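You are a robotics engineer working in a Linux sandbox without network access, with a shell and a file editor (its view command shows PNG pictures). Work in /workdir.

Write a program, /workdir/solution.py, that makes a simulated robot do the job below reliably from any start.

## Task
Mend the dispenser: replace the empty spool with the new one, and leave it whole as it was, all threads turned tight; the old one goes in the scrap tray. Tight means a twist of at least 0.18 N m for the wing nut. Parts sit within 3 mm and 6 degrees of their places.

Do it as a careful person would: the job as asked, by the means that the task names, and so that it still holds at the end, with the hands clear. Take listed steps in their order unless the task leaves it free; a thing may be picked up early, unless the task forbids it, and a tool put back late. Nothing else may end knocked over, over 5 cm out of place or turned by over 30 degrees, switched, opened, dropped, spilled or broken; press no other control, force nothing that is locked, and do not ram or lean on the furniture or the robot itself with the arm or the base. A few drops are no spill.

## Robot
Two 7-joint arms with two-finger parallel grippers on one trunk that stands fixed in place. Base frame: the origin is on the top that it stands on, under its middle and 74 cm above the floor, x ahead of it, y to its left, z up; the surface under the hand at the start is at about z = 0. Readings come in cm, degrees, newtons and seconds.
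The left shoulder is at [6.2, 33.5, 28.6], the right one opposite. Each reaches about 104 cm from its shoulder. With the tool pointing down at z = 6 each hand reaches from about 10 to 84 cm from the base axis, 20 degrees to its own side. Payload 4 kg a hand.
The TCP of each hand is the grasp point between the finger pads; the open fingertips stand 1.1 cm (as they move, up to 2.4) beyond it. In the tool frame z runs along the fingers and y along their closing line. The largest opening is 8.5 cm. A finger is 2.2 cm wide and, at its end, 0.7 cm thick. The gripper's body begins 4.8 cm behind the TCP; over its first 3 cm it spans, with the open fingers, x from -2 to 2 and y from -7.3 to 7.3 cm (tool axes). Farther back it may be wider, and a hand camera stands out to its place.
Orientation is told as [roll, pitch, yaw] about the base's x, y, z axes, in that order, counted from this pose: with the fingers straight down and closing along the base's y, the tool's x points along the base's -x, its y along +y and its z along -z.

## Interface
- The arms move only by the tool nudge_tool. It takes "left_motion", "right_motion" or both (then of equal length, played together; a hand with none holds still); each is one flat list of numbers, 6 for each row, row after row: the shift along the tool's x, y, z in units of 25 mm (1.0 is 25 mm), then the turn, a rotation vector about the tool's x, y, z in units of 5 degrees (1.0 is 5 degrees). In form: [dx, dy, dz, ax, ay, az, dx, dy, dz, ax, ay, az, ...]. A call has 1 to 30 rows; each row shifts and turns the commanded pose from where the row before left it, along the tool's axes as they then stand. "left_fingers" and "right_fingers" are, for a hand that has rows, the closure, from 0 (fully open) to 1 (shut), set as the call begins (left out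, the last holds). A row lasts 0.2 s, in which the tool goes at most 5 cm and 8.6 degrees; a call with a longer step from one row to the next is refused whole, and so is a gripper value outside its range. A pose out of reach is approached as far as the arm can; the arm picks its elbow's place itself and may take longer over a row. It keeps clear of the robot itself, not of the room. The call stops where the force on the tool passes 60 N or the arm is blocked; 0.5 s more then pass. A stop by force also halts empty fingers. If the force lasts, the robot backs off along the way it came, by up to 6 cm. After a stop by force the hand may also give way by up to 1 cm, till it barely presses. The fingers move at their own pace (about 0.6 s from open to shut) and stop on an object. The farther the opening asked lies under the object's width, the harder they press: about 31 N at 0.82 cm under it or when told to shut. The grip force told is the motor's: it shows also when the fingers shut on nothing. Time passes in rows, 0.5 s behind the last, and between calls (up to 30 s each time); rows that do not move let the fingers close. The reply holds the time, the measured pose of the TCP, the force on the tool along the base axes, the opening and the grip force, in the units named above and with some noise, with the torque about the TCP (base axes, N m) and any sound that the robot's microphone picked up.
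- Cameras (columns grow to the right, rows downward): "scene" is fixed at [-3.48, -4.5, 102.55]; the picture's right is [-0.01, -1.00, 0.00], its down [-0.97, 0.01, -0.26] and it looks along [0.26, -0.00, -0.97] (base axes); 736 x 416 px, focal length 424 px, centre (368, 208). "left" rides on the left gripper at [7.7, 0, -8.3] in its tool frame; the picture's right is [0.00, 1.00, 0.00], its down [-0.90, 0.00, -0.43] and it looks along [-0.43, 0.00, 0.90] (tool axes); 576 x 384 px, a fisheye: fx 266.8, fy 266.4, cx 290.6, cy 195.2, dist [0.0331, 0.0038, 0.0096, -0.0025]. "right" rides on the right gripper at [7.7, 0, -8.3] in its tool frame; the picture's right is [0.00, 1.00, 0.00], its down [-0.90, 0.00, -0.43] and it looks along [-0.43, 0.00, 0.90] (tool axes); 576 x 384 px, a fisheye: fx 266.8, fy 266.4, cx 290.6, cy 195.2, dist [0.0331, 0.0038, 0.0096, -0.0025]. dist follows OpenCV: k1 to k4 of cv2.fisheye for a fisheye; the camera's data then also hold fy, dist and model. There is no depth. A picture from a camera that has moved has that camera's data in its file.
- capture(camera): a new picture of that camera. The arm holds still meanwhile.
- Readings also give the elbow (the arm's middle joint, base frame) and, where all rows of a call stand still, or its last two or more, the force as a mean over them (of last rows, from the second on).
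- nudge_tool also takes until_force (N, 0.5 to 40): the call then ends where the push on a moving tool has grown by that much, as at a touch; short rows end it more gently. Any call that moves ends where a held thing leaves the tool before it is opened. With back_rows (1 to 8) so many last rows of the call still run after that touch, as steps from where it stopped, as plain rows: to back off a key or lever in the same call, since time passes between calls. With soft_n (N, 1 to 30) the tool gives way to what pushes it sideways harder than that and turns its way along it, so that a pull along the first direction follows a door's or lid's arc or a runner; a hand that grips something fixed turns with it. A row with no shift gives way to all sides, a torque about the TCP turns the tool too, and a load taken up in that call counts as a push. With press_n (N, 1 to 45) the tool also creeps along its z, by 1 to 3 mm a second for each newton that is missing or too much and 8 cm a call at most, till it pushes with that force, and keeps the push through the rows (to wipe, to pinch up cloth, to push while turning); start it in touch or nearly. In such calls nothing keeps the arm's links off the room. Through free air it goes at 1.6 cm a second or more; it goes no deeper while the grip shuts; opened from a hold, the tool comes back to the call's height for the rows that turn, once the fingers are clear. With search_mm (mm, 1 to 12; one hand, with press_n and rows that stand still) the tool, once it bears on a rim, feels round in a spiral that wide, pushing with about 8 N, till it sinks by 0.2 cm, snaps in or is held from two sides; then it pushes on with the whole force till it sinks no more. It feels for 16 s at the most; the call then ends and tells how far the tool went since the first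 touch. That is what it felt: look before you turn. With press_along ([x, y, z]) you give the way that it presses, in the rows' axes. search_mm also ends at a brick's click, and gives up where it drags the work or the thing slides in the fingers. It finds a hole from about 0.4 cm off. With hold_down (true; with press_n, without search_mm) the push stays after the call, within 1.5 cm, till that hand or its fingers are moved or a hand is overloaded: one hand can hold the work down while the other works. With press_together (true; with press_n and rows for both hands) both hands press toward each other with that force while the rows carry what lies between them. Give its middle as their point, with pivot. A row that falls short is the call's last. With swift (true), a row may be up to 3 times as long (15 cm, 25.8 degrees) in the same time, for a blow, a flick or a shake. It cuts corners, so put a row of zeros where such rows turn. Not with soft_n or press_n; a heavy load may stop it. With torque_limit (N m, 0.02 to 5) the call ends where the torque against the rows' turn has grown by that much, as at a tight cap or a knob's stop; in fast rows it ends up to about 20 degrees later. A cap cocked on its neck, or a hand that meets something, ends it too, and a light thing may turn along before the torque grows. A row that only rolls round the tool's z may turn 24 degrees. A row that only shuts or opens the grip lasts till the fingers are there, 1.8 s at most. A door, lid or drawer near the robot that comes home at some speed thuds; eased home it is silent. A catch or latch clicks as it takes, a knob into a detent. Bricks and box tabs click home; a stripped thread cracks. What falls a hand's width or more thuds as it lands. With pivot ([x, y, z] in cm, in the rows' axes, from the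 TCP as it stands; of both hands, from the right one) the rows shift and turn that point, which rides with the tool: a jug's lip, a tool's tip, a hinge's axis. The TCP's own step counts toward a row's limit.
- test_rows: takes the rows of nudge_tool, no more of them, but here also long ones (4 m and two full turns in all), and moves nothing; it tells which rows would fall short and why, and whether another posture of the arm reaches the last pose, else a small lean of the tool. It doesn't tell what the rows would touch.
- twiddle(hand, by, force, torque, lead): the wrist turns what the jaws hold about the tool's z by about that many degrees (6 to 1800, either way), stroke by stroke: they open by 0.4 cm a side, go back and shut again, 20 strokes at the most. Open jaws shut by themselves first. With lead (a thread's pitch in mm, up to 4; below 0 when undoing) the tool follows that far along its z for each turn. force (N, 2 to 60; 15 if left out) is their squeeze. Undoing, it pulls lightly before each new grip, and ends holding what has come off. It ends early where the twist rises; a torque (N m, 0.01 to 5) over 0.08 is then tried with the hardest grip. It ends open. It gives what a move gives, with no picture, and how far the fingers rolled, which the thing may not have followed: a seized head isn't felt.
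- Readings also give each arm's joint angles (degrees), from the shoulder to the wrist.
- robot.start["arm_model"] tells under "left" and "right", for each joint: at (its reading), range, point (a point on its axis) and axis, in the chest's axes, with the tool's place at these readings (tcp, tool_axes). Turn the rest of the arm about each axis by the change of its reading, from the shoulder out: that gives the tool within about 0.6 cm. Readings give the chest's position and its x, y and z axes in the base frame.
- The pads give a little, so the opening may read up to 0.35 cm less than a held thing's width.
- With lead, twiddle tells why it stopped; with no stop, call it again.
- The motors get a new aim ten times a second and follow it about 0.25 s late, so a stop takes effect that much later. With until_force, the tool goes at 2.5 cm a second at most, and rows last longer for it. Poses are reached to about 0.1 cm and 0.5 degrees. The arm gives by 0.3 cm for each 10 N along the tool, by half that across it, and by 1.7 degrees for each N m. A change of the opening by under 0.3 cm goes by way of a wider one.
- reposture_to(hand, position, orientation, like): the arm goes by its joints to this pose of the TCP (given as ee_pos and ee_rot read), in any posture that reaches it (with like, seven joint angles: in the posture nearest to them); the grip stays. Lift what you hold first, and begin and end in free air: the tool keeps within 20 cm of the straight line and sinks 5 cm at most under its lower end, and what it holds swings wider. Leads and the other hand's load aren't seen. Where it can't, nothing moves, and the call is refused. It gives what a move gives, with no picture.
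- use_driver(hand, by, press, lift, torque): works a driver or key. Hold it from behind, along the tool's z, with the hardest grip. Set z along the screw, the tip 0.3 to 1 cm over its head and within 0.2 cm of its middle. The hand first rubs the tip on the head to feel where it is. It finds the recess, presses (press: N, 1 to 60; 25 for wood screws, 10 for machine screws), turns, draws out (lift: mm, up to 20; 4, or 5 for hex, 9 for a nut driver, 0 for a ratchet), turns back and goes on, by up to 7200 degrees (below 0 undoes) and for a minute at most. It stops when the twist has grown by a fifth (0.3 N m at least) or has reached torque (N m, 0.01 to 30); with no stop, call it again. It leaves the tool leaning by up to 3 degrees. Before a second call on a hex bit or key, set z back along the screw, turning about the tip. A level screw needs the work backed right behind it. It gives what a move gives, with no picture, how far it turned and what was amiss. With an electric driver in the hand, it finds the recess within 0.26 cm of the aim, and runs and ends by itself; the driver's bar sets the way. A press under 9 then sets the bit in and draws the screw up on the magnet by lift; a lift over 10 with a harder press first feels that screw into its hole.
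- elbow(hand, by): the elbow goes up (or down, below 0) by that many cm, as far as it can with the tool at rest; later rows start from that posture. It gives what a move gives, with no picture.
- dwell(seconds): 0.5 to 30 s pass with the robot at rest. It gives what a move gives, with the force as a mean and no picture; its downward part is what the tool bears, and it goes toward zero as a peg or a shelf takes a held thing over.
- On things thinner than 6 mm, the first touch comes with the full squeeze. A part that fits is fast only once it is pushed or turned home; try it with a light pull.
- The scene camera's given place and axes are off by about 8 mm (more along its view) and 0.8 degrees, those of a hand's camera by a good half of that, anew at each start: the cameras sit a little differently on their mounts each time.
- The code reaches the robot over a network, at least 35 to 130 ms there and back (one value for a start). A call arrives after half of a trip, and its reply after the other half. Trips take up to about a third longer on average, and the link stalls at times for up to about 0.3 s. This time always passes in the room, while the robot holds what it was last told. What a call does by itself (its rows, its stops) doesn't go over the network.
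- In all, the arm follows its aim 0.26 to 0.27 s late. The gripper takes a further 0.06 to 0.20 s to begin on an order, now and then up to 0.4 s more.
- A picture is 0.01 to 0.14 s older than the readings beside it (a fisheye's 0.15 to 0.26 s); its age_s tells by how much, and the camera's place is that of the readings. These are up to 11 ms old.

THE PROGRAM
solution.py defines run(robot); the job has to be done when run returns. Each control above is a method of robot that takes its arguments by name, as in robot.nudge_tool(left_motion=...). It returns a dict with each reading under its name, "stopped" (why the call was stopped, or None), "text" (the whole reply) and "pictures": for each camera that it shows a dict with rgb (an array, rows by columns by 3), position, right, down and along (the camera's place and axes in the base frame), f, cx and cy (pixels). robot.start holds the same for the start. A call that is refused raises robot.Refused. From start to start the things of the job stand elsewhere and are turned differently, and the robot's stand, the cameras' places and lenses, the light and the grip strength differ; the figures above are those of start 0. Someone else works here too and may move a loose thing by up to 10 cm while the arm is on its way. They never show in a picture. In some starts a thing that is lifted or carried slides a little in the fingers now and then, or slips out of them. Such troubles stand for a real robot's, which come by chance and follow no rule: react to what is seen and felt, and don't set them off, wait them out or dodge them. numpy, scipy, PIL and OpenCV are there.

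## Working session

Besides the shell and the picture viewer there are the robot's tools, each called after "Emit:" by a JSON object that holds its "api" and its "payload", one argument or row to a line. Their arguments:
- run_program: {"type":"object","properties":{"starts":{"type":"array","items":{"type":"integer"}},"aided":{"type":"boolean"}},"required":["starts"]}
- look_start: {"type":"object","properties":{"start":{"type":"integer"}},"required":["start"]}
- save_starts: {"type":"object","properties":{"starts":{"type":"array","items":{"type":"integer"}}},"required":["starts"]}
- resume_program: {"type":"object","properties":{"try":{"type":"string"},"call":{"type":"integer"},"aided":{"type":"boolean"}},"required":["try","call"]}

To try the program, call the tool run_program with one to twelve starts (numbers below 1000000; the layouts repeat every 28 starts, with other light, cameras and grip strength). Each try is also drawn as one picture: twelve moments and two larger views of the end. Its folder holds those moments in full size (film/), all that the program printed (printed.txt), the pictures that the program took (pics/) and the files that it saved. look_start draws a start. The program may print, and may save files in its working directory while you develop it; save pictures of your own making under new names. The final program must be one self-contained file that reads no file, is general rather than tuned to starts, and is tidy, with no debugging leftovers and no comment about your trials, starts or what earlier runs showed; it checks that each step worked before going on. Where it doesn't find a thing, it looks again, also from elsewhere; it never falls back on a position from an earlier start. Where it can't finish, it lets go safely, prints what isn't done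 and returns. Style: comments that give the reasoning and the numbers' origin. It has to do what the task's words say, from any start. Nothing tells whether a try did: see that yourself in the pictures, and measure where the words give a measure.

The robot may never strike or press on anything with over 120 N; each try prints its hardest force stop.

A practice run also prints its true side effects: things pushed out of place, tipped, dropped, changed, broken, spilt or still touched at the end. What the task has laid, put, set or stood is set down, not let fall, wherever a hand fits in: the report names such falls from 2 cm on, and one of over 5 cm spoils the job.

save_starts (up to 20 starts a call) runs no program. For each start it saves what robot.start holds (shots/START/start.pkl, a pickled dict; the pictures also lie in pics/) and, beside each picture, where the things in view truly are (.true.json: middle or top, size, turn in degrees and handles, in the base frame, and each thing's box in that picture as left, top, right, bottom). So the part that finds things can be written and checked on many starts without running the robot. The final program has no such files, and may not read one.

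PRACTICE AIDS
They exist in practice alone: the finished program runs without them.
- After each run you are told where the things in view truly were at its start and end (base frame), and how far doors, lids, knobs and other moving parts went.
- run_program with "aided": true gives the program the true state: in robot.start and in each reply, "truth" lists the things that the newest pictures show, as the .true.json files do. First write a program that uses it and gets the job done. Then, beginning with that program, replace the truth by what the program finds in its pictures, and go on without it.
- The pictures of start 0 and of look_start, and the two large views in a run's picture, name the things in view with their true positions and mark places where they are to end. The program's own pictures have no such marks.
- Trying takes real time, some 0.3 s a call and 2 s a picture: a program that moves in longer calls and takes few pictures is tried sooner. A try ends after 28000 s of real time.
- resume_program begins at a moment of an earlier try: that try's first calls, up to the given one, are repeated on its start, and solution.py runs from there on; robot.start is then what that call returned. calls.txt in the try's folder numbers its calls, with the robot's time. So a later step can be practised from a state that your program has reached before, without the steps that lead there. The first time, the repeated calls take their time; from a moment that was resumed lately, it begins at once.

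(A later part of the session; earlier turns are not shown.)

```bash
cd /workdir; ls; ls runs | tail -20; cat src/build.sh; cat src/a_head.py src/b_parts.py src/c_vision.py
```

```text
dev
pics
runs
shots
solution.py
src
start0
015_start33
015_start34
015_start36
015_start37
015_start38
015_start39
015_start40
016_start121
016_start149
016_start177
016_start37
016_start65
016_start9
016_start93
017_start4
018_start4
019_start0
019_start5
020_start0
020_start26
#!/bin/bash
cd /workdir/src; cat a_head.py b_parts.py c_vision.py d_arm.py e_bench.py f_job.py "$@" > ../solution.py; python -m py_compile ../solution.py && wc -l ../solution.py; rm -rf ../__pycache__
"""Mend the cord dispenser: wing nut and brake disc off, spools changed, disc and nut back on.

Lengths are in cm, angles in degrees, forces in N and torques in N m, all in the base frame.
"""
import math
from collections import namedtuple
from dataclasses import dataclass
from functools import cached_property
from itertools import chain

import cv2
import numpy as np
from scipy.ndimage import maximum_filter1d
from scipy.optimize import least_squares
from scipy.spatial.distance import cdist
from scipy.spatial.transform import Rotation

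UP = np.array([0.0, 0.0, 1.0])


class Trouble(Exception):
    """A step did not work."""


def wrap(angle, period=360.0):
    return (angle + period / 2) % period - period / 2


def at(xy, z):
    return np.array([xy[0], xy[1], z], float)


def turned(vector):
    return Rotation.from_rotvec(vector, degrees=True).as_matrix()


def apart(a, b):
    """Distance as seen from above."""
    return math.dist(a[:2], b[:2])


def spokes(n):
    """n level unit vectors, evenly spread."""
    angle = np.arange(n) * 2 * np.pi / n
    return np.column_stack([np.cos(angle), np.sin(angle), 0 * angle])


def lattice(n):
    """The level points with whole x and y from -n to n."""
    ticks = np.arange(-n, n + 1)
    return np.array([(x, y, 0) for x in ticks for y in ticks], float)


@dataclass(eq=False)
class Part:
    name: str
    height: float
    width: float
    least: float
    drums: list = ()
    rings: list = ()
    wires: list = ()
    leans: list = ((0, 0),)
    tint: tuple = ("blue", 0.0, 1.0)

    @cached_property
    def hull(self):
        rims = [r * spokes(16) + z * UP for r, *ends in self.drums for z in ends]
        return np.vstack([*rims, np.reshape(self.wires, (-1, 3)), 0 * UP, self.height * UP])

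    @cached_property
    def spacing(self):
        return 0.1 + 0.035 * np.ptp(self.hull, axis=0).max()


class Body(namedtuple("Body", "part p R")):
    @property
    def middle(self):
        return self.p + self.R[:, 2] * self.part.height / 2

    @property
    def hull(self):
        return self.p + self.part.hull @ self.R.T

    @property
    def bottom(self):
        return self.hull[:, 2].min()

    @property
    def top(self):
        return self.hull[:, 2].max()

    @property
    def lean(self):
        return math.degrees(math.acos(np.clip(self.R[2, 2], -1, 1)))

    @property
    def heading(self):
        return math.degrees(math.atan2(self.R[1, 0], self.R[0, 0]))

    def shifted(self, by):
        return self._replace(p=self.p + by)

    def rotated(self, turn):
        return Body(self.part, self.middle + turn @ (self.p - self.middle), turn @ self.R)

    def put(self, place):
        return self.shifted(place - at(self.middle, self.bottom))


def resting(part, place, lean=(0, 0)):
    return Body(part, np.zeros(3), Rotation.from_euler("zx", lean[::-1], degrees=True).as_matrix()).put(place)


WING = [(0.9, 1.03), (1.8, 2.2), (2.1, 2.1), (2.2, 1.5), (1.7, 0.6), (0.9, 0.15)]
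WINGS = [((side * a[0], y, a[1]), (side * b[0], y, b[1])) for a, b in zip(WING, WING[1:]) for side in (-1, 1) for y in (-0.17, 0.17)]
FLANGES = [(2.81, 0.15, 0.3), (2.81, 5.5, 5.65)]
BORES = [(0.6, 0.0), (0.6, 5.8)]
RIM = [(7, 7, 2.5), (7, -7, 2.5), (-7, -7, 2.5), (-7, 7, 2.5)]
ROLLING = [(0, 0), (90, 0)]

FOOT = Part("dispenser", 1.5, 13.0, 0.4, [(6.48, 0.55, 1.13)], tint=("red", 0.3, 1))
NEW = Part("new spool", 5.8, 5.6, 0.45, FLANGES + [(2.5, 0.3, 5.5)], BORES, leans=ROLLING, tint=("blue", 0.02, 1))
OLD = Part("empty spool", 5.8, 5.6, 0.4, FLANGES + [(1.0, 0.3, 5.5)], BORES, leans=ROLLING, tint=("blue", 0, 0.02))
DISC = Part("brake disc", 1.2, 3.7, 0.42, [(1.84, 0.0, 1.1)], [(0.55, 0.0), (0.55, 1.1)], leans=ROLLING)
NUT = Part("wing nut", 2.2, 1.75, 0.2, [(0.9, 0.0, 1.03)], [(0.44, 0.0), (0.44, 1.03), (0.9, 1.03)], WINGS,
           leans=[(0, 0), (90, 20), (90, -20), (122, 0)])
TRAY = Part("scrap tray", 2.5, 14.0, 0.35, wires=list(zip(RIM, RIM[1:] + RIM[:1])), tint=("green", 0.25, 1))


class View:
    def __init__(self, picture, mount, hidden=()):
        self.picture, self.mount, self.hidden = picture, mount, list(hidden)
        self.rgb = cv2.GaussianBlur(picture["rgb"].astype(np.float32), (0, 0), 0.6)
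        self.remount(mount)
        self.clear = np.zeros(self.rgb.shape[:2], np.uint8)
        self.clear[3:-3, 3:-3] = 1
        for points in hidden:
            self.fill(self.clear, points, 0)

    def remount(self, mount):
        told = np.array([self.picture[name] for name in ("right", "down", "along")], float)
        self.eye = self.picture["position"] + told.T @ mount[:3]
        self.axes = turned(mount[3:]) @ told

    def without(self, bodies):
        return View(self.picture, self.mount, self.hidden + [body.hull for body in bodies])

    def project(self, points):
        pic = self.picture
        local = (points - self.eye) @ self.axes.T
        off = np.hypot(local[..., 0], local[..., 1]) + 1e-9
        angle = np.minimum(np.arctan2(off, local[..., 2]), 1.4)
        if pic.get("model") == "fisheye":
            radius = angle * np.polyval([*pic["dist"][::-1], 1], angle**2)
        else:
            radius = np.tan(angle)
        scale = [pic["f"], pic.get("fy", pic["f"])]
        return local[..., :2] * (radius / off)[..., None] * scale + [pic["cx"], pic["cy"]]

    def fill(self, mask, points, value):
        return cv2.fillConvexPoly(mask, cv2.convexHull(np.rint(self.project(points)).astype(np.int32)), value)

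    @staticmethod
    def sample(image, pixels):
        pixels = pixels.astype(np.float32)
        return cv2.remap(image, pixels[..., 0], pixels[..., 1], cv2.INTER_LINEAR)

    @cached_property
    def shades(self):
        return cv2.transform(self.rgb, np.array([[0.33, 0.33, 0.33], [0.7, -0.7, 0], [0.35, 0.35, -0.7]]))

    @cached_property
    def grain(self):
        gx, gy = (cv2.Sobel(self.shades, cv2.CV_32F, *order) / 8 for order in ((1, 0), (0, 1)))
        xx, xy, yy = (cv2.GaussianBlur(product.sum(2), (0, 0), 0.8) for product in (gx * gx, gx * gy, gy * gy))
        total = xx + yy + (2.0 * math.sqrt(np.median(xx + yy)) + 1.5) ** 2
        return np.dstack([xx - yy, 2 * xy, total]) * (self.clear / total)[..., None]

    @cached_property
    def tints(self):
        r, g, b = np.moveaxis((self.rgb + 10) / (np.median(self.rgb, axis=(0, 1)) + 10), 2, 0)
        return {"red": r > 1.35 * np.maximum(g, b), "green": g > 1.2 * np.maximum(r, b), "blue": (b > 1.5 * r) & (b > 1.2 * g)}

    def hints(self, part, place):
        pixels = self.project(at(place, part.height / 2) + 0.5 * lattice(7))[None]
        tint, least, _ = part.tint
        if least:
            return self.sample(self.tints[tint] & self.clear, pixels).any()
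        return (np.linalg.norm(self.sample(self.grain, pixels)[..., :2], axis=2) > 0.5).any()

    def share(self, body):
        inside = self.fill(np.zeros_like(self.clear), body.hull, 1) & self.clear
        return self.tints[body.part.tint[0]][inside > 0].sum() / max(inside.sum(), 1)


def outline(body, eye):
    part = body.part
    eye = body.R.T @ (eye - body.p)
    points, ways = [], []

    def line(a, b):
        n = math.ceil(math.dist(a, b) / part.spacing / 1.5)
        ways.append(np.tile(np.subtract(b, a), (n, 1)) / n)
        points.append(a + ways[-1] * (np.arange(n)[:, None] + 0.5))

    def circle(r, z, shown):
        out = spokes(max(12, round(2 * np.pi * r / part.spacing)))
        out = out[shown(out @ eye > r)]
        points.append(r * out + z * UP)
        ways.append(out[:, [1, 0, 2]] * [-part.spacing, part.spacing, 0])

    for r, low, high in part.drums:
        circle(r, low, lambda side: side != (eye[2] < low))
        circle(r, high, lambda side: side != (eye[2] > high))
        if math.hypot(*eye[:2]) > r and high - low > part.spacing:
            for sign in (-1, 1):
                angle = math.atan2(eye[1], eye[0]) + sign * math.acos(r / math.hypot(*eye[:2]))
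                line(*[(r * math.cos(angle), r * math.sin(angle), z) for z in (low, high)])
    for r, z in part.rings:
        circle(r, z, np.ones_like)
    for a, b in part.wires:
        line(a, b)
    points, ways = np.concatenate(points), np.concatenate(ways)
    ray = eye - points + 1e-9
    nearest = -(points[:, :2] * ray[:, :2]).sum(1) / (ray[:, :2] ** 2).sum(1)
    seen = np.ones(len(points), bool)
    for r, low, high in part.drums:
        enter, leave = np.sort([(z - points[:, 2]) / ray[:, 2] for z in (low + 0.01, high - 0.01)], axis=0)
        enter = np.maximum(enter, 0)
        closest = points + np.clip(nearest, enter, leave)[:, None] * ray
        seen &= (leave < enter) | (np.hypot(closest[:, 0], closest[:, 1]) > r - 0.01)
    return body.p + points[seen] @ body.R.T, ways[seen] @ body.R.T


def drawn(view, body):
    points, ways = outline(body, view.eye)
    pixels = view.project(points)
    along = view.project(points + 0.1 * ways) - pixels
    length = np.linalg.norm(along, axis=1) + 1e-9
    return points, pixels, along[:, ::-1] * [1, -1] / length[:, None], length / length.sum()


def agreement(grain, normals):
    x, y = normals[..., 0], normals[..., 1]
    return grain[..., 0] * (x * x - y * y) + grain[..., 1] * 2 * x * y


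Match = namedtuple("Match", "score body")


def best(matches):
    return max(matches, key=lambda match: match.score)


def slide(view, body, half=0.0):
    points, pixels, normals, weight = drawn(view, body)
    per_cm = np.array([view.project(points + step) - pixels for step in np.eye(3)[:2]], np.float32)
    ticks = np.linspace(-half, half, 1 + 2 * math.ceil(half * np.abs(per_cm).max() / 2.0))
    shifts = np.stack(np.meshgrid(ticks, ticks), -1).reshape(-1, 2)
    grain = view.sample(view.grain, pixels + np.tensordot(shifts, per_cm, 1))
    score = agreement(grain, normals) @ weight / np.maximum(grain[..., 2] @ weight, 0.6)
    return Match(float(score.max()), body.shifted(at(shifts[score.argmax()], 0)))


def headings(body):
    if body.part is TRAY:
        return np.arange(0, 90, 7.5)
    if body.part is NUT:
        return range(0, 360 if body.lean > 20 else 180, 15)
    return range(0, 180, 12) if body.lean > 20 else [0]


def sweep(view, body, half):
    return best(slide(view, body.rotated(turned(yaw * UP)), half) for yaw in headings(body))


def edges(view, body, reach):
    points, pixels, normals, weight = drawn(view, body)
    steps = np.arange(-reach - 1, reach + 1.1, 0.5)
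    line = pixels[:, None] + normals[:, None] * steps[:, None]
    shades = view.sample(view.shades, line)
    slope = np.linalg.norm(shades[:, 2:] - shades[:, :-2], axis=2)
    before, peak, after = slope[:, :-2], slope[:, 1:-1], slope[:, 2:]
    steps = steps[2:-2]
    agree = agreement(view.sample(view.grain, line[:, 2:-2]), normals[:, None])
    merit = np.sqrt(peak) * agree * (peak >= before) * (peak > after) * (1 - 0.6 * (steps / reach) ** 2)
    pick = np.arange(len(points)), merit.argmax(1)
    offset = steps[pick[1]] + 0.25 * (after - before)[pick] / ((2 * peak - before - after)[pick] + 1e-6)
    good = (merit[pick] > 0) & (agree[pick] > 0.3)
    return points[good], (pixels + normals * offset[:, None])[good], normals[good], (weight / weight.max() * agree[pick])[good]


def fit(views, body, give, frame=np.eye(3), reaches=(3, 2), mount=None):
    give = np.r_[give, np.zeros(6) if mount is None else [0.4, 0.4, 0.6, 0.5, 0.5, 0.5]]
    free = give > 0
    first = np.copy(mount)

    def place(x):
        change = np.zeros(12)
        change[free] = x * give[free]
        if mount is not None:
            mount[:] = first + change[6:]
            for view in views:
                view.remount(mount)
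        return body.rotated(turned(frame @ change[3:6])).shifted(frame @ change[:3])

    def misses(x, found, scale):
        now, out = place(x), [0.5 * x]
        for view, (local, pixels, normals, weight) in zip(views, found):
            miss = ((view.project(now.p + local @ now.R.T) - pixels) * normals).sum(1)
            out.append(np.sign(miss) * scale * np.sqrt(weight * np.log1p((miss / scale) ** 2)))
        return np.concatenate(out)

    x = np.zeros(free.sum())
    for reach in reaches:
        now = place(x)
        found = [((points - now.p) @ now.R, *rest) for points, *rest in (edges(view, now, reach) for view in views)]
        x = least_squares(misses, x, args=(found, 0.3 * reach), method="lm", xtol=1e-3, ftol=1e-3).x
    now = place(x)
    return Match(float(np.median([slide(view, now).score for view in views])), now)


def tinted(views, body):
    _, low, high = body.part.tint
    return low <= max(view.share(body) for view in views) <= high


def bearing_of(views, body, axis):
    def score(yaw):
        turn = turned(yaw * UP)
        return sum(slide(view, Body(body.part, axis + turn @ (body.p - axis), turn @ body.R)).score for view in views)

    return max(range(0, 360, 4), key=score)
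```

```bash
cd /workdir; cat src/d_arm.py src/e_bench.py
```

```text
TOOL_DOWN = np.diag([-1.0, 1.0, -1.0])
STILL = [0.0] * 6
OPEN = 8.5
WRIST = 30.95
SPAN = 25.5, 72.0


class Pose(namedtuple("Pose", "p yaw tilt", defaults=(0.0,))):
    @property
    def R(self):
        return Rotation.from_euler("yz", [-self.tilt, self.yaw], degrees=True).as_matrix() @ TOOL_DOWN

    def raised(self, by):
        return self._replace(p=self.p + by * UP)

    def carry(self, body):
        return Body(body.part, self.p + self.R @ body.p, self.R @ body.R)


def fingertip(gap):
    return float(np.interp(gap, [1.7, 3.6, 5.4, 7.0, 8.5], [2.4, 2.35, 2.05, 1.65, 1.1]))


def hand(gap):
    tip, half = fingertip(gap), gap / 2
    blocks = [((-1.15, 1.15, half, half + 0.8, tip), (-1.15, 1.15, half, half + 1.7, tip - 3.8)),
              ((-1.5, 1.5, half, half + 2.6, tip - 3.4), (-2, 2, min(half, 1), 7.3, -4.8)),
              ((-2, 2, 0, 7.3, -4.8), (-2, 2, 0, 7.3, -7.8)),
              ((5, 9, 0, 4.5, -8.3), (5, 9, 0, 4.5, -11)),
              ((-4.5, 4.5, 0, 4.5, -9), (-4.5, 4.5, 0, 4.5, -25))]
    return np.array([[(x, side * y, z) for x0, x1, y0, y1, z in np.linspace(*block, 3)
                      for x in (x0, (x0 + x1) / 2, x1) for y in (y0, (y0 + y1) / 2, y1)] for block in blocks for side in (-1, 1)])


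class Arm:
    def __init__(self, robot, side):
        self.robot, self.side, self.reading = robot, side, robot.start
        model = robot.start["arm_model"][side]
        self.shoulder = at(model["point"][0], robot.start["chest position"][2])
        self.roll_sign = -np.sign(np.dot(model["axis"][6], model["tool_axes"][2]))
        self.resync()

    def read(self, name):
        return np.array(self.reading[f"{self.side}_{name}"], float)

    @property
    def p(self):
        return self.read("ee_pos")

    @property
    def R(self):
        return Rotation.from_euler("xyz", self.read("ee_rot"), degrees=True).as_matrix() @ TOOL_DOWN

    @property
    def gap(self):
        return float(self.read("finger_gap"))

    @property
    def twist(self):
        return self.pose.yaw - self.yaw_for(self.pose.p, 0)

    def bearing(self, p):
        return math.degrees(math.atan2(p[1] - self.shoulder[1], p[0] - self.shoulder[0]))

    def yaw_for(self, p, twist):
        return self.bearing(p) - 180 + twist

    def span(self, pose):
        return np.linalg.norm(pose.p - WRIST * pose.R[:, 2] - self.shoulder)

    def resync(self):
        R = self.R
        yaw = math.degrees(math.atan2(-R[0, 1], R[1, 1]))
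        near = self.yaw_for(self.p, self.roll_sign * self.read("joint angles")[6])
        self.aim = self.p, R
        self.pose = Pose(self.p, near + wrap(yaw - near), math.degrees(math.asin(-R[2, 0])))

    def path(self, a, b, step, turn):
        ends = [(apart(pose.p, self.shoulder), math.radians(self.bearing(pose.p)), pose.p[2], pose.yaw, pose.tilt) for pose in (a, b)]
        out, around, rise, yaw, tilt = np.subtract(*ends)
        length = math.hypot(out, around * max(ends[0][0], ends[1][0]), rise)
        n = max(1, math.ceil(length / step - 1e-6), math.ceil(math.hypot(yaw, tilt) / turn - 1e-6))
        return [Pose(at(self.shoulder, z) + [r * math.cos(angle), r * math.sin(angle), 0], yaw, tilt)
                for r, angle, z, yaw, tilt in np.linspace(*ends, n + 1)[1:]]

    def rows(self, poses):
        (p, R), rows = self.aim, []
        for pose in poses:
            rows += [*(R.T @ (pose.p - p) / 2.5), *(Rotation.from_matrix(R.T @ pose.R).as_rotvec(degrees=True) / 5)]
            p, R = pose.p, pose.R
        return [float(value) for value in rows]

    def reaches(self, pose):
        over = pose._replace(p=at(pose.p, max(pose.p[2], self.pose.p[2], 25)))
        poses = [self.pose._replace(p=at(self.pose.p, over.p[2]))]
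        poses += self.path(poses[0], over, 12, 30) + [pose]
        return "fall short" not in self.robot.test_rows(**{f"{self.side}_motion": self.rows(poses)})["text"]

    def follow(self, poses, gap=None, **options):
        if gap is not None:
            options[f"{self.side}_fingers"] = float(np.clip(1 - gap / OPEN, 0, 1))
        for first in range(0, len(poses), 30):
            batch = poses[first:first + 30]
            self.reading = self.robot.nudge_tool(**{f"{self.side}_motion": self.rows(batch)}, **options)
            self.pose, self.aim = batch[-1], (batch[-1].p, batch[-1].R)
            done = not self.reading["stopped"] and "out of reach" not in self.reading["text"]
            if not done or "press_n" in options:
                self.resync()
            if not done:
                return False
        return True

    def move(self, *stops, step=2.5, turn=8.4, still=0, **options):
        poses = [self.pose]
        for stop in stops:
            poses += self.path(poses[-1], stop, step, turn)
        return self.follow(poses[1:] + poses[-1:] * still, **options)

    def go(self, *stops, **options):
        if not self.move(*stops, **options):
            raise Trouble(self.reading["stopped"] or "a place is out of reach")

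    def settle(self):
        for _ in range(4):
            miss = self.p - self.pose.p
            if np.linalg.norm(miss * [1, 1, 0.4]) < 0.08:
                break
            self.aim = self.pose.p + 0.6 * miss, self.pose.R
            self.follow([self.pose] * 2)

    def grip(self, gap):
        self.follow([self.pose] * 3, gap)

    def feel(self, depth, force=4):
        near = self.pose.raised(-max(0, depth - 1.2))
        poses = self.path(self.pose, near, 0.5, 8) + self.path(near, self.pose.raised(-depth), 0.15, 8)
        return not self.follow(poses, until_force=force)


CELL = 0.25
SPINDLE = 9.8
SEAT = {OLD: 2.1, NEW: 2.1, DISC: 7.9, NUT: 9.1}
POST = 5.4
WALL = 62.0
EYE = Part("guide eye", 0.3, 1.6, 0, [(0.8, 0.0, 0.3)], [(0.5, 0.15)])
FLOORS = {FOOT: 1.3, TRAY: 0.4}


class Bench:
    def __init__(self, shoulders):
        self.corner = np.array([-25.0, -115.0])
        self.cells = at(self.corner, 0) + np.moveaxis(np.mgrid[:420, :660, :1][..., 0], 0, -1) * CELL
        self.core = np.zeros(self.cells.shape[:2], bool)
        self.depth = np.full(self.core.shape, -99, np.float32)
        self.robot = [(2, 0, 7, 110)] + [(x, y, 5.5, 36) for x, y, _ in shoulders]
        self.bodies = {}

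    def around(self, place, radius):
        return np.linalg.norm(self.cells[..., :2] - place[:2], axis=2) < radius

    def survey(self, views):
        for view in views:
            pixels = view.project(self.cells)
            grain = view.sample(view.grain, pixels)
            coloured = view.sample(np.float32(sum(view.tints.values())), pixels) > 0.1
            plain = (np.hypot(grain[..., 0], grain[..., 1]) < 0.5) & (grain[..., 2] > 0.9) & ~coloured
            plain &= self.around(view.eye, 1.3 * view.eye[2])
            _, patches = cv2.connectedComponents(np.uint8(self.inside(plain) > 1.5))
            joined = patches[self.core | self.around(self.bodies[FOOT].p, 10)]
            self.core |= np.isin(patches, joined[joined > 0])
        bare = self.inside(~self.core) <= 2.1
        for x, y, radius, _ in self.robot:
            bare |= self.around(np.array([x, y]), radius + 2)
        for body in self.bodies.values():
            corners = np.rint((body.hull[:, 1::-1] - self.corner[::-1]) / CELL).astype(np.int32)
            bare |= self.inside(cv2.fillConvexPoly(np.ones(bare.shape, np.uint8), cv2.convexHull(corners), 0)) < 1.5
        self.depth = np.maximum(self.depth, self.inside(bare) - self.inside(~bare) - 0.6)

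    @staticmethod
    def inside(mask):
        return cv2.distanceTransform(np.uint8(mask), cv2.DIST_L2, 5) * CELL

    def bare(self, points):
        i, j = np.clip(np.rint((points[:, :2] - self.corner) / CELL), 0, np.subtract(self.depth.shape, 1)).astype(int).T
        return self.depth[i, j]

    def amid_table(self, body):
        return np.mean(self.bare(body.middle + (body.part.width / 2 + 4) * spokes(24)) > -0.7) > 0.3

    def columns(self, without):
        columns = list(self.robot)
        for part, body in self.bodies.items():
            x, y, _ = body.middle
            if part is FOOT:
                columns += [(x, y, 6.5, 1.3), (x, y, 2, 2.1), (x, y, 0.5, SPINDLE), (*(body.p + POST * body.R[:, 0])[:2], 0.8, 6.2)]
            elif part is TRAY:
                columns += [(*(body.p + body.R @ p)[:2], 0.5, 2.5) for a, b in part.wires for p in np.linspace(a, b, 10)]
            elif part is not without:
                columns += [(x, y, max(apart(p, body.middle) for p in body.hull), body.top)]
        return np.array(columns)

    def room(self, points, without=None):
        z, columns = points[:, 2], self.columns(without)
        unknown = np.maximum(self.bare(points) + z / 2.7, z - 27)
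        known = np.maximum(cdist(points[:, :2], columns[:, :2]) - columns[:, 2], z[:, None] - columns[:, 3])
        return np.min([unknown, known.min(1), WALL - points[:, 0]], axis=0)

    def floor(self, place):
        return next((z for part, z in FLOORS.items() if part in self.bodies and apart(place, self.bodies[part].p) < part.width / 2), 0.0)

    def on_spindle(self, body):
        return apart(body.middle, self.bodies[FOOT].p) < 1 and body.bottom > 1.7
```

```bash
cd /workdir; sed -n 1,330p src/f_job.py
```

```text
HIGH = 38.0
LOOSE = (NEW, OLD, DISC, NUT)
PITCH = 0.125
NUT_GRIP = 2.8
Grasp = namedtuple("Grasp", "pose opening neat")


class Job:
    def __init__(self, robot):
        self.robot = robot
        self.arm, self.idle = Arm(robot, "right"), Arm(robot, "left")
        self.bench = Bench([self.arm.shoulder, self.idle.shoulder])
        self.bodies = self.bench.bodies
        self.mount = np.zeros(6)
        self.held = None
        self.lost = None
        self.mistakes = []

    # Moving

    def shape(self, gap):
        points = hand(gap).reshape(-1, 3)
        return points if self.held is None else np.vstack([points, self.held.hull])

    def crowding(self, pose, gap, without=None):
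        room = self.bench.room(pose.p + hand(gap).reshape(-1, 3) @ pose.R.T, without)
        return np.sum(np.maximum(1.5 - room, 0) ** 2)

    def cleared(self, pose, shape):
        while pose.p[2] < HIGH and (self.arm.span(pose) < SPAN[0] or self.bench.room(pose.p + shape @ pose.R.T).min() < 1.2):
            pose = pose.raised(0.5)
        return pose

    def make_way(self, place):
        idle = self.idle
        y = min(place[1] + 38, idle.shoulder[1] + 30)
        if idle.p[1] < y - 4:
            across = max(y - idle.shoulder[1], -28)
            aside = at(idle.shoulder + [math.sqrt(35**2 - across**2), across, 0], HIGH)
            idle.go(idle.pose._replace(p=at(idle.p, HIGH)), Pose(aside, idle.yaw_for(aside, idle.twist)), step=3.6)

    def travel(self, goal, gap=None):
        self.make_way(goal.p)
        arm, shape = self.arm, self.shape(max(self.arm.gap, gap or 0))
        way = arm.path(arm.pose, goal, 2.0 if self.held else 3.0, 8.4)
        way = [arm.pose] + way
        heights = maximum_filter1d([self.cleared(pose, shape).p[2] for pose in way], 3)
        stops = [pose._replace(p=at(pose.p, z)) for pose, z in zip(way, heights)]
        arm.go(*stops, goal, step=2.4 if self.held else 3.6, still=2, gap=gap)
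        self.check_hold()

    def rise(self, z):
        self.arm.go(self.arm.pose.raised(max(0, z - self.arm.pose.p[2])), step=1.5)
        self.check_hold()

    def check_hold(self):
        if self.held and self.arm.gap < 1.3:
            raise Trouble(f"the {self.held.part.name} slipped out")

    def yaws(self, place):
        return [self.arm.yaw_for(place, twist) for twist in range(-110, 111, 10)]

    def choose(self, options):
        """options: (cost, pose, anything)"""
        arm = self.arm
        options = [(cost + ((pose.yaw - arm.yaw_for(pose.p, 0)) / 100) ** 2 + abs(pose.tilt) / 10, pose, rest)
                   for cost, pose, rest in options
                   if SPAN[0] < arm.span(pose) < SPAN[1] and abs(pose.yaw - arm.yaw_for(pose.p, 0)) <= 120]
        for _, pose, rest in sorted(options, key=lambda option: option[0])[:12]:
            if arm.reaches(pose):
                return pose, rest
        raise Trouble("no pose of the hand reaches the place")

    # Looking

    def look(self):
        arm = self.arm
        picture = self.robot.capture(camera=arm.side)["pictures"][arm.side]
        return View(picture, self.mount, arm.p + hand(arm.gap)[:6] @ arm.R.T)

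    def past_hand(self, view):
        return view.without([self.arm.pose.carry(self.held)]) if self.held else view

    def look_from(self, place, twist):
        gap = None if self.held else OPEN
        pose = Pose(place, self.arm.yaw_for(place, twist), self.arm.pose.tilt if self.held else 0)
        self.travel(self.cleared(pose, self.shape(gap or self.arm.gap)), gap)
        return self.past_hand(self.look())

    def twists(self, *twists):
        return twists if self.arm.twist < 0 else twists[::-1]

    def in_reach(self, place):
        return 10 < apart(place, self.arm.shoulder) < 70 and -12 < place[0] < WALL - 12 and apart(place, (0, 0)) > 10

    def others(self, part):
        return [body for other, body in self.bodies.items() if other in LOOSE and other is not part]

    def candidates(self, view, part, centre, radius):
        matches = []
        if part in LOOSE:
            for z in {SEAT[part], SPINDLE if part is NUT else SEAT[part]}:
                matches.append(sweep(view, resting(part, at(self.bodies[FOOT].p, z)), 0.3))
            view = view.without(self.others(part))
        for tile in at(centre, 0) + 6 * lattice(radius // 6):
            if apart(tile, centre) <= radius + 3 and self.in_reach(tile) and view.hints(part, tile):
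                floor = self.bench.floor(tile) if part in LOOSE else 0
                matches += [sweep(view, resting(part, at(tile, floor), lean), 3.2) for lean in part.leans]
        found = []
        for score, body in sorted(matches, key=lambda match: -match.score):
            likely = score > 0.6 * part.least and (part is STACK or self.bench.amid_table(body)) and tinted([view], body)
            if likely and all(math.dist(body.middle, other.middle) > 3 for other in found):
                found.append(body)
        return found[:3]

    def inspect(self, guess):
        part = guess.part
        views = [self.look_from(at(guess.middle, guess.top + 3 + part.width), twist) for twist in self.twists(-75, 0, 75)]
        if part in LOOSE and self.bench.on_spindle(guess):
            starts = [sweep(view, guess, 0.3) for view in views]
        else:
            views = [view.without(self.others(part)) for view in views]
            starts = [sweep(view, resting(part, at(guess.middle, guess.bottom), lean), 4) for view in views for lean in part.leans]
        give = [0.5, 0.5, 0.4, 6, 6, 10] if part in LOOSE else [1, 1, 0, 0, 0, 5]
        starts = sorted(starts, key=lambda match: -match.score)
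        score, body = best(fit(views, start.body, give, reaches=(4, 3, 2)) for start in starts[:6])
        if score < part.least or not tinted(views, body):
            return None
        self.bodies[part] = self.steadied(body)
        self.bench.survey(views)
        return self.bodies[part]

    def steadied(self, body):
        if body.lean > 90 and body.part is not NUT:
            body = body.rotated(turned(180 * body.R[:, 0]))
        if body.lean > 12:
            return body
        floor = self.bench.floor(body.middle) if body.part in LOOSE else 0
        z = floor if abs(body.p[2] - floor) < 0.6 else body.p[2]
        return resting(body.part, at(body.middle, z), (0, body.heading))

    def lookouts(self, centre):
        places = [at(centre, 18), at(centre, 32)] + [at(centre + 22 * way, 22) for way in spokes(6)]
        for place in filter(self.in_reach, places):
            for twist in self.twists(-85, 85):
                view = self.look_from(place, twist)
                if FOOT in self.bodies:
                    self.bench.survey([view])
                yield view, place, place[2] + 6

    def guesses(self, part, centre, first):
        tried = []
        for view, place, radius in chain(first, self.lookouts(centre)):
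            for guess in self.candidates(view, part, place, radius):
                if all(math.dist(guess.middle, p) > 2 for p in tried + self.mistakes):
                    tried.append(guess.middle)
                    yield guess
        raise Trouble(f"the {part.name} is nowhere to be seen")

    def find(self, part, centre, first=()):
        return next(filter(None, map(self.inspect, self.guesses(part, centre, first))))

    def recheck(self, view, body):
        score, seen = best([slide(view, body, 1.2), sweep(view, body, 1.2)])
        score, seen = fit([view], seen, [0.4, 0.4, 0, 0, 0, 8])
        return seen if score >= body.part.least and tinted([view], seen) else None

    # Survey

    def survey(self):
        arm = self.arm
        arm.go(arm.pose.raised(max(0, HIGH - arm.pose.p[2])), gap=OPEN)
        arm.go(Pose(arm.pose.p, arm.yaw_for(arm.pose.p, 0)), still=2)
        ahead = at(arm.shoulder + [28, 0, 0], HIGH)
        scene = self.robot.capture(camera="scene")["pictures"]["scene"]
        overview = (View(scene, np.zeros(6)), ahead, 60)
        for guess in self.guesses(STACK, ahead, [overview, (self.look(), arm.p, 42)]):
            views = [self.look_from(at(guess.p, 32), twist) for twist in self.twists(-85, 0, 85)]
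            self.mount[:] = 0
            if axis := self.calibrate(views, np.mean([slide(view, guess, 6).body.p for view in views], axis=0)):
                break
        self.bodies.update({part: resting(part, at(axis, SEAT.get(part, 0))) for part in (FOOT, OLD, DISC, NUT)})
        self.bench.survey(views)
        close = [self.look_from(at(axis, z), twist) for twist, z in zip(self.twists(-90, 0, 90), (15, 21, 15))]
        if not (axis := self.calibrate(views + close, axis)):
            raise Trouble("the dispenser does not look as it should")
        self.move_dispenser(axis)
        self.bench.survey(close)
        eye = resting(EYE, at(axis, 4.4) + [POST, 0, 0], (90, 0)).rotated(turned(90 * UP))
        self.bodies[FOOT] = resting(FOOT, at(axis, 0), (0, bearing_of(close, eye, at(axis, 0))))
        self.bodies[NUT] = resting(NUT, at(axis, SEAT[NUT]), (0, bearing_of(close, self.bodies[NUT], at(axis, 0))))
        for part in (TRAY, NEW):
            self.find(part, at(axis, 0), [(view, at(axis, 0), 42) for view in views] + [overview])

    def calibrate(self, views, axis):
        for model, reaches in ((FOOT, (16, 8, 4)), (STACK, (4, 3, 2))):
            score, body = fit(views, resting(model, at(axis, 0)), [1, 1, 0, 0, 0, 0], reaches=reaches, mount=self.mount)
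            axis = tuple(body.p[:2])
        return axis if score >= STACK.least and tinted(views, body) else None

    def move_dispenser(self, place):
        by = at(place, 0) - self.bodies[FOOT].p
        for part in [part for part, body in self.bodies.items() if part is FOOT or self.bench.on_spindle(body)]:
            self.bodies[part] = self.bodies[part].shifted(by)

    def check_dispenser(self, view):
        was = self.bodies[FOOT]
        seen = self.recheck(self.past_hand(view), was)
        now = seen or self.find(FOOT, was.p)
        self.bodies[FOOT] = was
        if apart(now.p, was.p) > 0.12:
            self.move_dispenser(now.p)
        return seen is not None

    # Taking

    def grasp(self, body, yaw, tilt, tips=False):
        part, R = body.part, Pose(None, yaw, tilt).R
        upright = body.lean < 20
        level = {NUT: 1.55 if tips else 0.55, DISC: 0.6}.get(part, 5.1 if upright else 2.9)
        point = body.p + level * body.R[:, 2]
        width = 4.4 if tips else part.width
        tip = fingertip(width)
        p = point + (1.1 - tip) * R[:, 2]
        lowest = p[2] + tip * R[2, 2] - 1.1 * abs(R[2, 0])
        p[2] += max(0, body.bottom + (0.3 if upright else 0.15) - lowest)
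        opening = min(OPEN, max(4.2, 2 * np.abs((body.hull - point) @ R[:, 1]).max() + 1.6))
        return Pose(p, yaw, tilt), opening

    def grasps(self, body):
        part = body.part
        for yaw in self.yaws(body.middle) if body.lean < 20 and part is not NUT else self.yaws_along(body):
            across = Pose(None, yaw).R[:, 1]
            tips = part is NUT and abs(across @ body.R[:, 0]) > 0.7
            skew = math.degrees(math.asin(min(1, abs(across @ body.R[:, 2]))))
            if part is NUT:
                skew = max(skew, abs(wrap(yaw - body.heading, 90)))
            lean = self.lean_seen(body, yaw)
            for tilt in (0, 10, 20, 30, 45, -30, -45) if body.lean > 20 else (0, 8, 16, 24, 35, 45):
                pose, opening = self.grasp(body, yaw, tilt, tips)
                stands = min(abs(tilt - each) for each in lean) <= (77 if part is NUT else 60)
                neat = body.lean < 20 and not tips and skew < 20 and tilt <= (0 if part is NUT else 24)
                cost = self.crowding(pose, opening, part) + (skew / 10) ** 2 + 6 * (not neat) + 12 * (not stands)
                if body.lean > 20 and stands:
                    cost += abs(abs(tilt) - 45) / 5
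                yield cost, pose, (opening, tips, neat)

    def yaws_along(self, body):
        way = body.R[:, 0] if body.lean < 20 else np.cross(np.cross(UP, body.R[:, 2]), UP)
        heading, middle = math.degrees(math.atan2(way[1], way[0])), self.arm.yaw_for(body.middle, 0)
        quarters = range(0, 360, 90 if body.lean < 20 else 180)
        return [middle + wrap(heading + quarter + skew - middle) for quarter in quarters for skew in (0, -15, 15, -30, 30)]

    @staticmethod
    def lean_seen(body, yaw):
        axis = body.R[:, 2]
        lean = math.degrees(math.atan2(axis @ Pose(None, yaw).R[:, 0], axis[2]))
        return [lean] if body.part is NUT else [lean, wrap(lean + 180)]

    def hover(self, pose, gap, top):
        lowest = (pose.p + hand(gap)[:2].reshape(-1, 3) @ pose.R.T)[:, 2].min()
        return pose.raised(top + 1.5 - lowest)

    def approach(self, part):
        for _ in range(4):
            if self.lost is not None:
                self.find(part, self.lost)
                self.lost = None
            body = self.bodies[part]
            pose, (opening, tips, neat) = self.choose(self.grasps(body))
            seated = self.bench.on_spindle(body)
            self.travel(self.hover(pose, opening, max(body.top, SPINDLE * seated)), opening)
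            view = self.look()
            if seated and not self.check_dispenser(view):
                continue
            seen = self.recheck(view, self.bodies[part])
            if seen is None:
                self.lost = body.middle
                continue
            if seated or abs(pose.tilt) > 25 and apart(seen.middle, body.middle) < 1:
                seen = self.bodies[part]
            self.bodies[part] = seen
            if abs(wrap(seen.heading - body.heading, 180)) < 25:
                return self.grasp(seen, pose.yaw, pose.tilt, tips)[0], opening, neat
        raise Trouble(f"the {part.name} is not where it seemed to be")

    def pick(self, part):
        arm = self.arm
        pose, opening, neat = self.approach(part)
        body, above = self.bodies[part], arm.pose.p[2]
        arm.go(pose._replace(p=at(pose.p, above)))
        arm.settle()
        if arm.feel(above - pose.p[2], 6) and arm.p[2] > pose.p[2] + 0.4:
            raise Trouble(f"the fingers met something on the way down to the {part.name}")
        arm.grip(0)
        if arm.gap < 1.3:
            self.mistakes.append(body.middle)
            raise Trouble(f"the fingers missed the {part.name}")
        neat = neat and abs(arm.gap - part.width) < 0.45
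        R = arm.R
        held = Body(part, R.T @ (body.p - arm.p), R.T @ body.R)
        if part is NUT and self.bench.on_spindle(body):
            self.unscrew(body.p[2])
        self.held = held.shifted([0, -held.middle[1], 0])
        del self.bodies[part]
        self.rise(arm.pose.p[2] + (SPINDLE + 1.3 - body.p[2] if self.bench.on_spindle(body) else 2))
        return neat

    def fetch(self, part):
        for _ in range(4):
            if self.pick(part):
                return
            self.park()
            self.lost = self.bodies[part].middle
        raise Trouble(f"the {part.name} cannot be taken upright")

    # Putting

    def placing(self, place, yaw, tilt):
        pose = Pose(np.zeros(3), yaw, tilt)
        body = pose.carry(self.held)
        return pose._replace(p=body.put(place).p - body.p)

    def upright_tilts(self):
        return [-lean for lean in self.lean_seen(Pose(np.zeros(3), 0).carry(self.held), 0)]

    def opening(self):
        return min(OPEN, self.arm.gap + 1.6)
```

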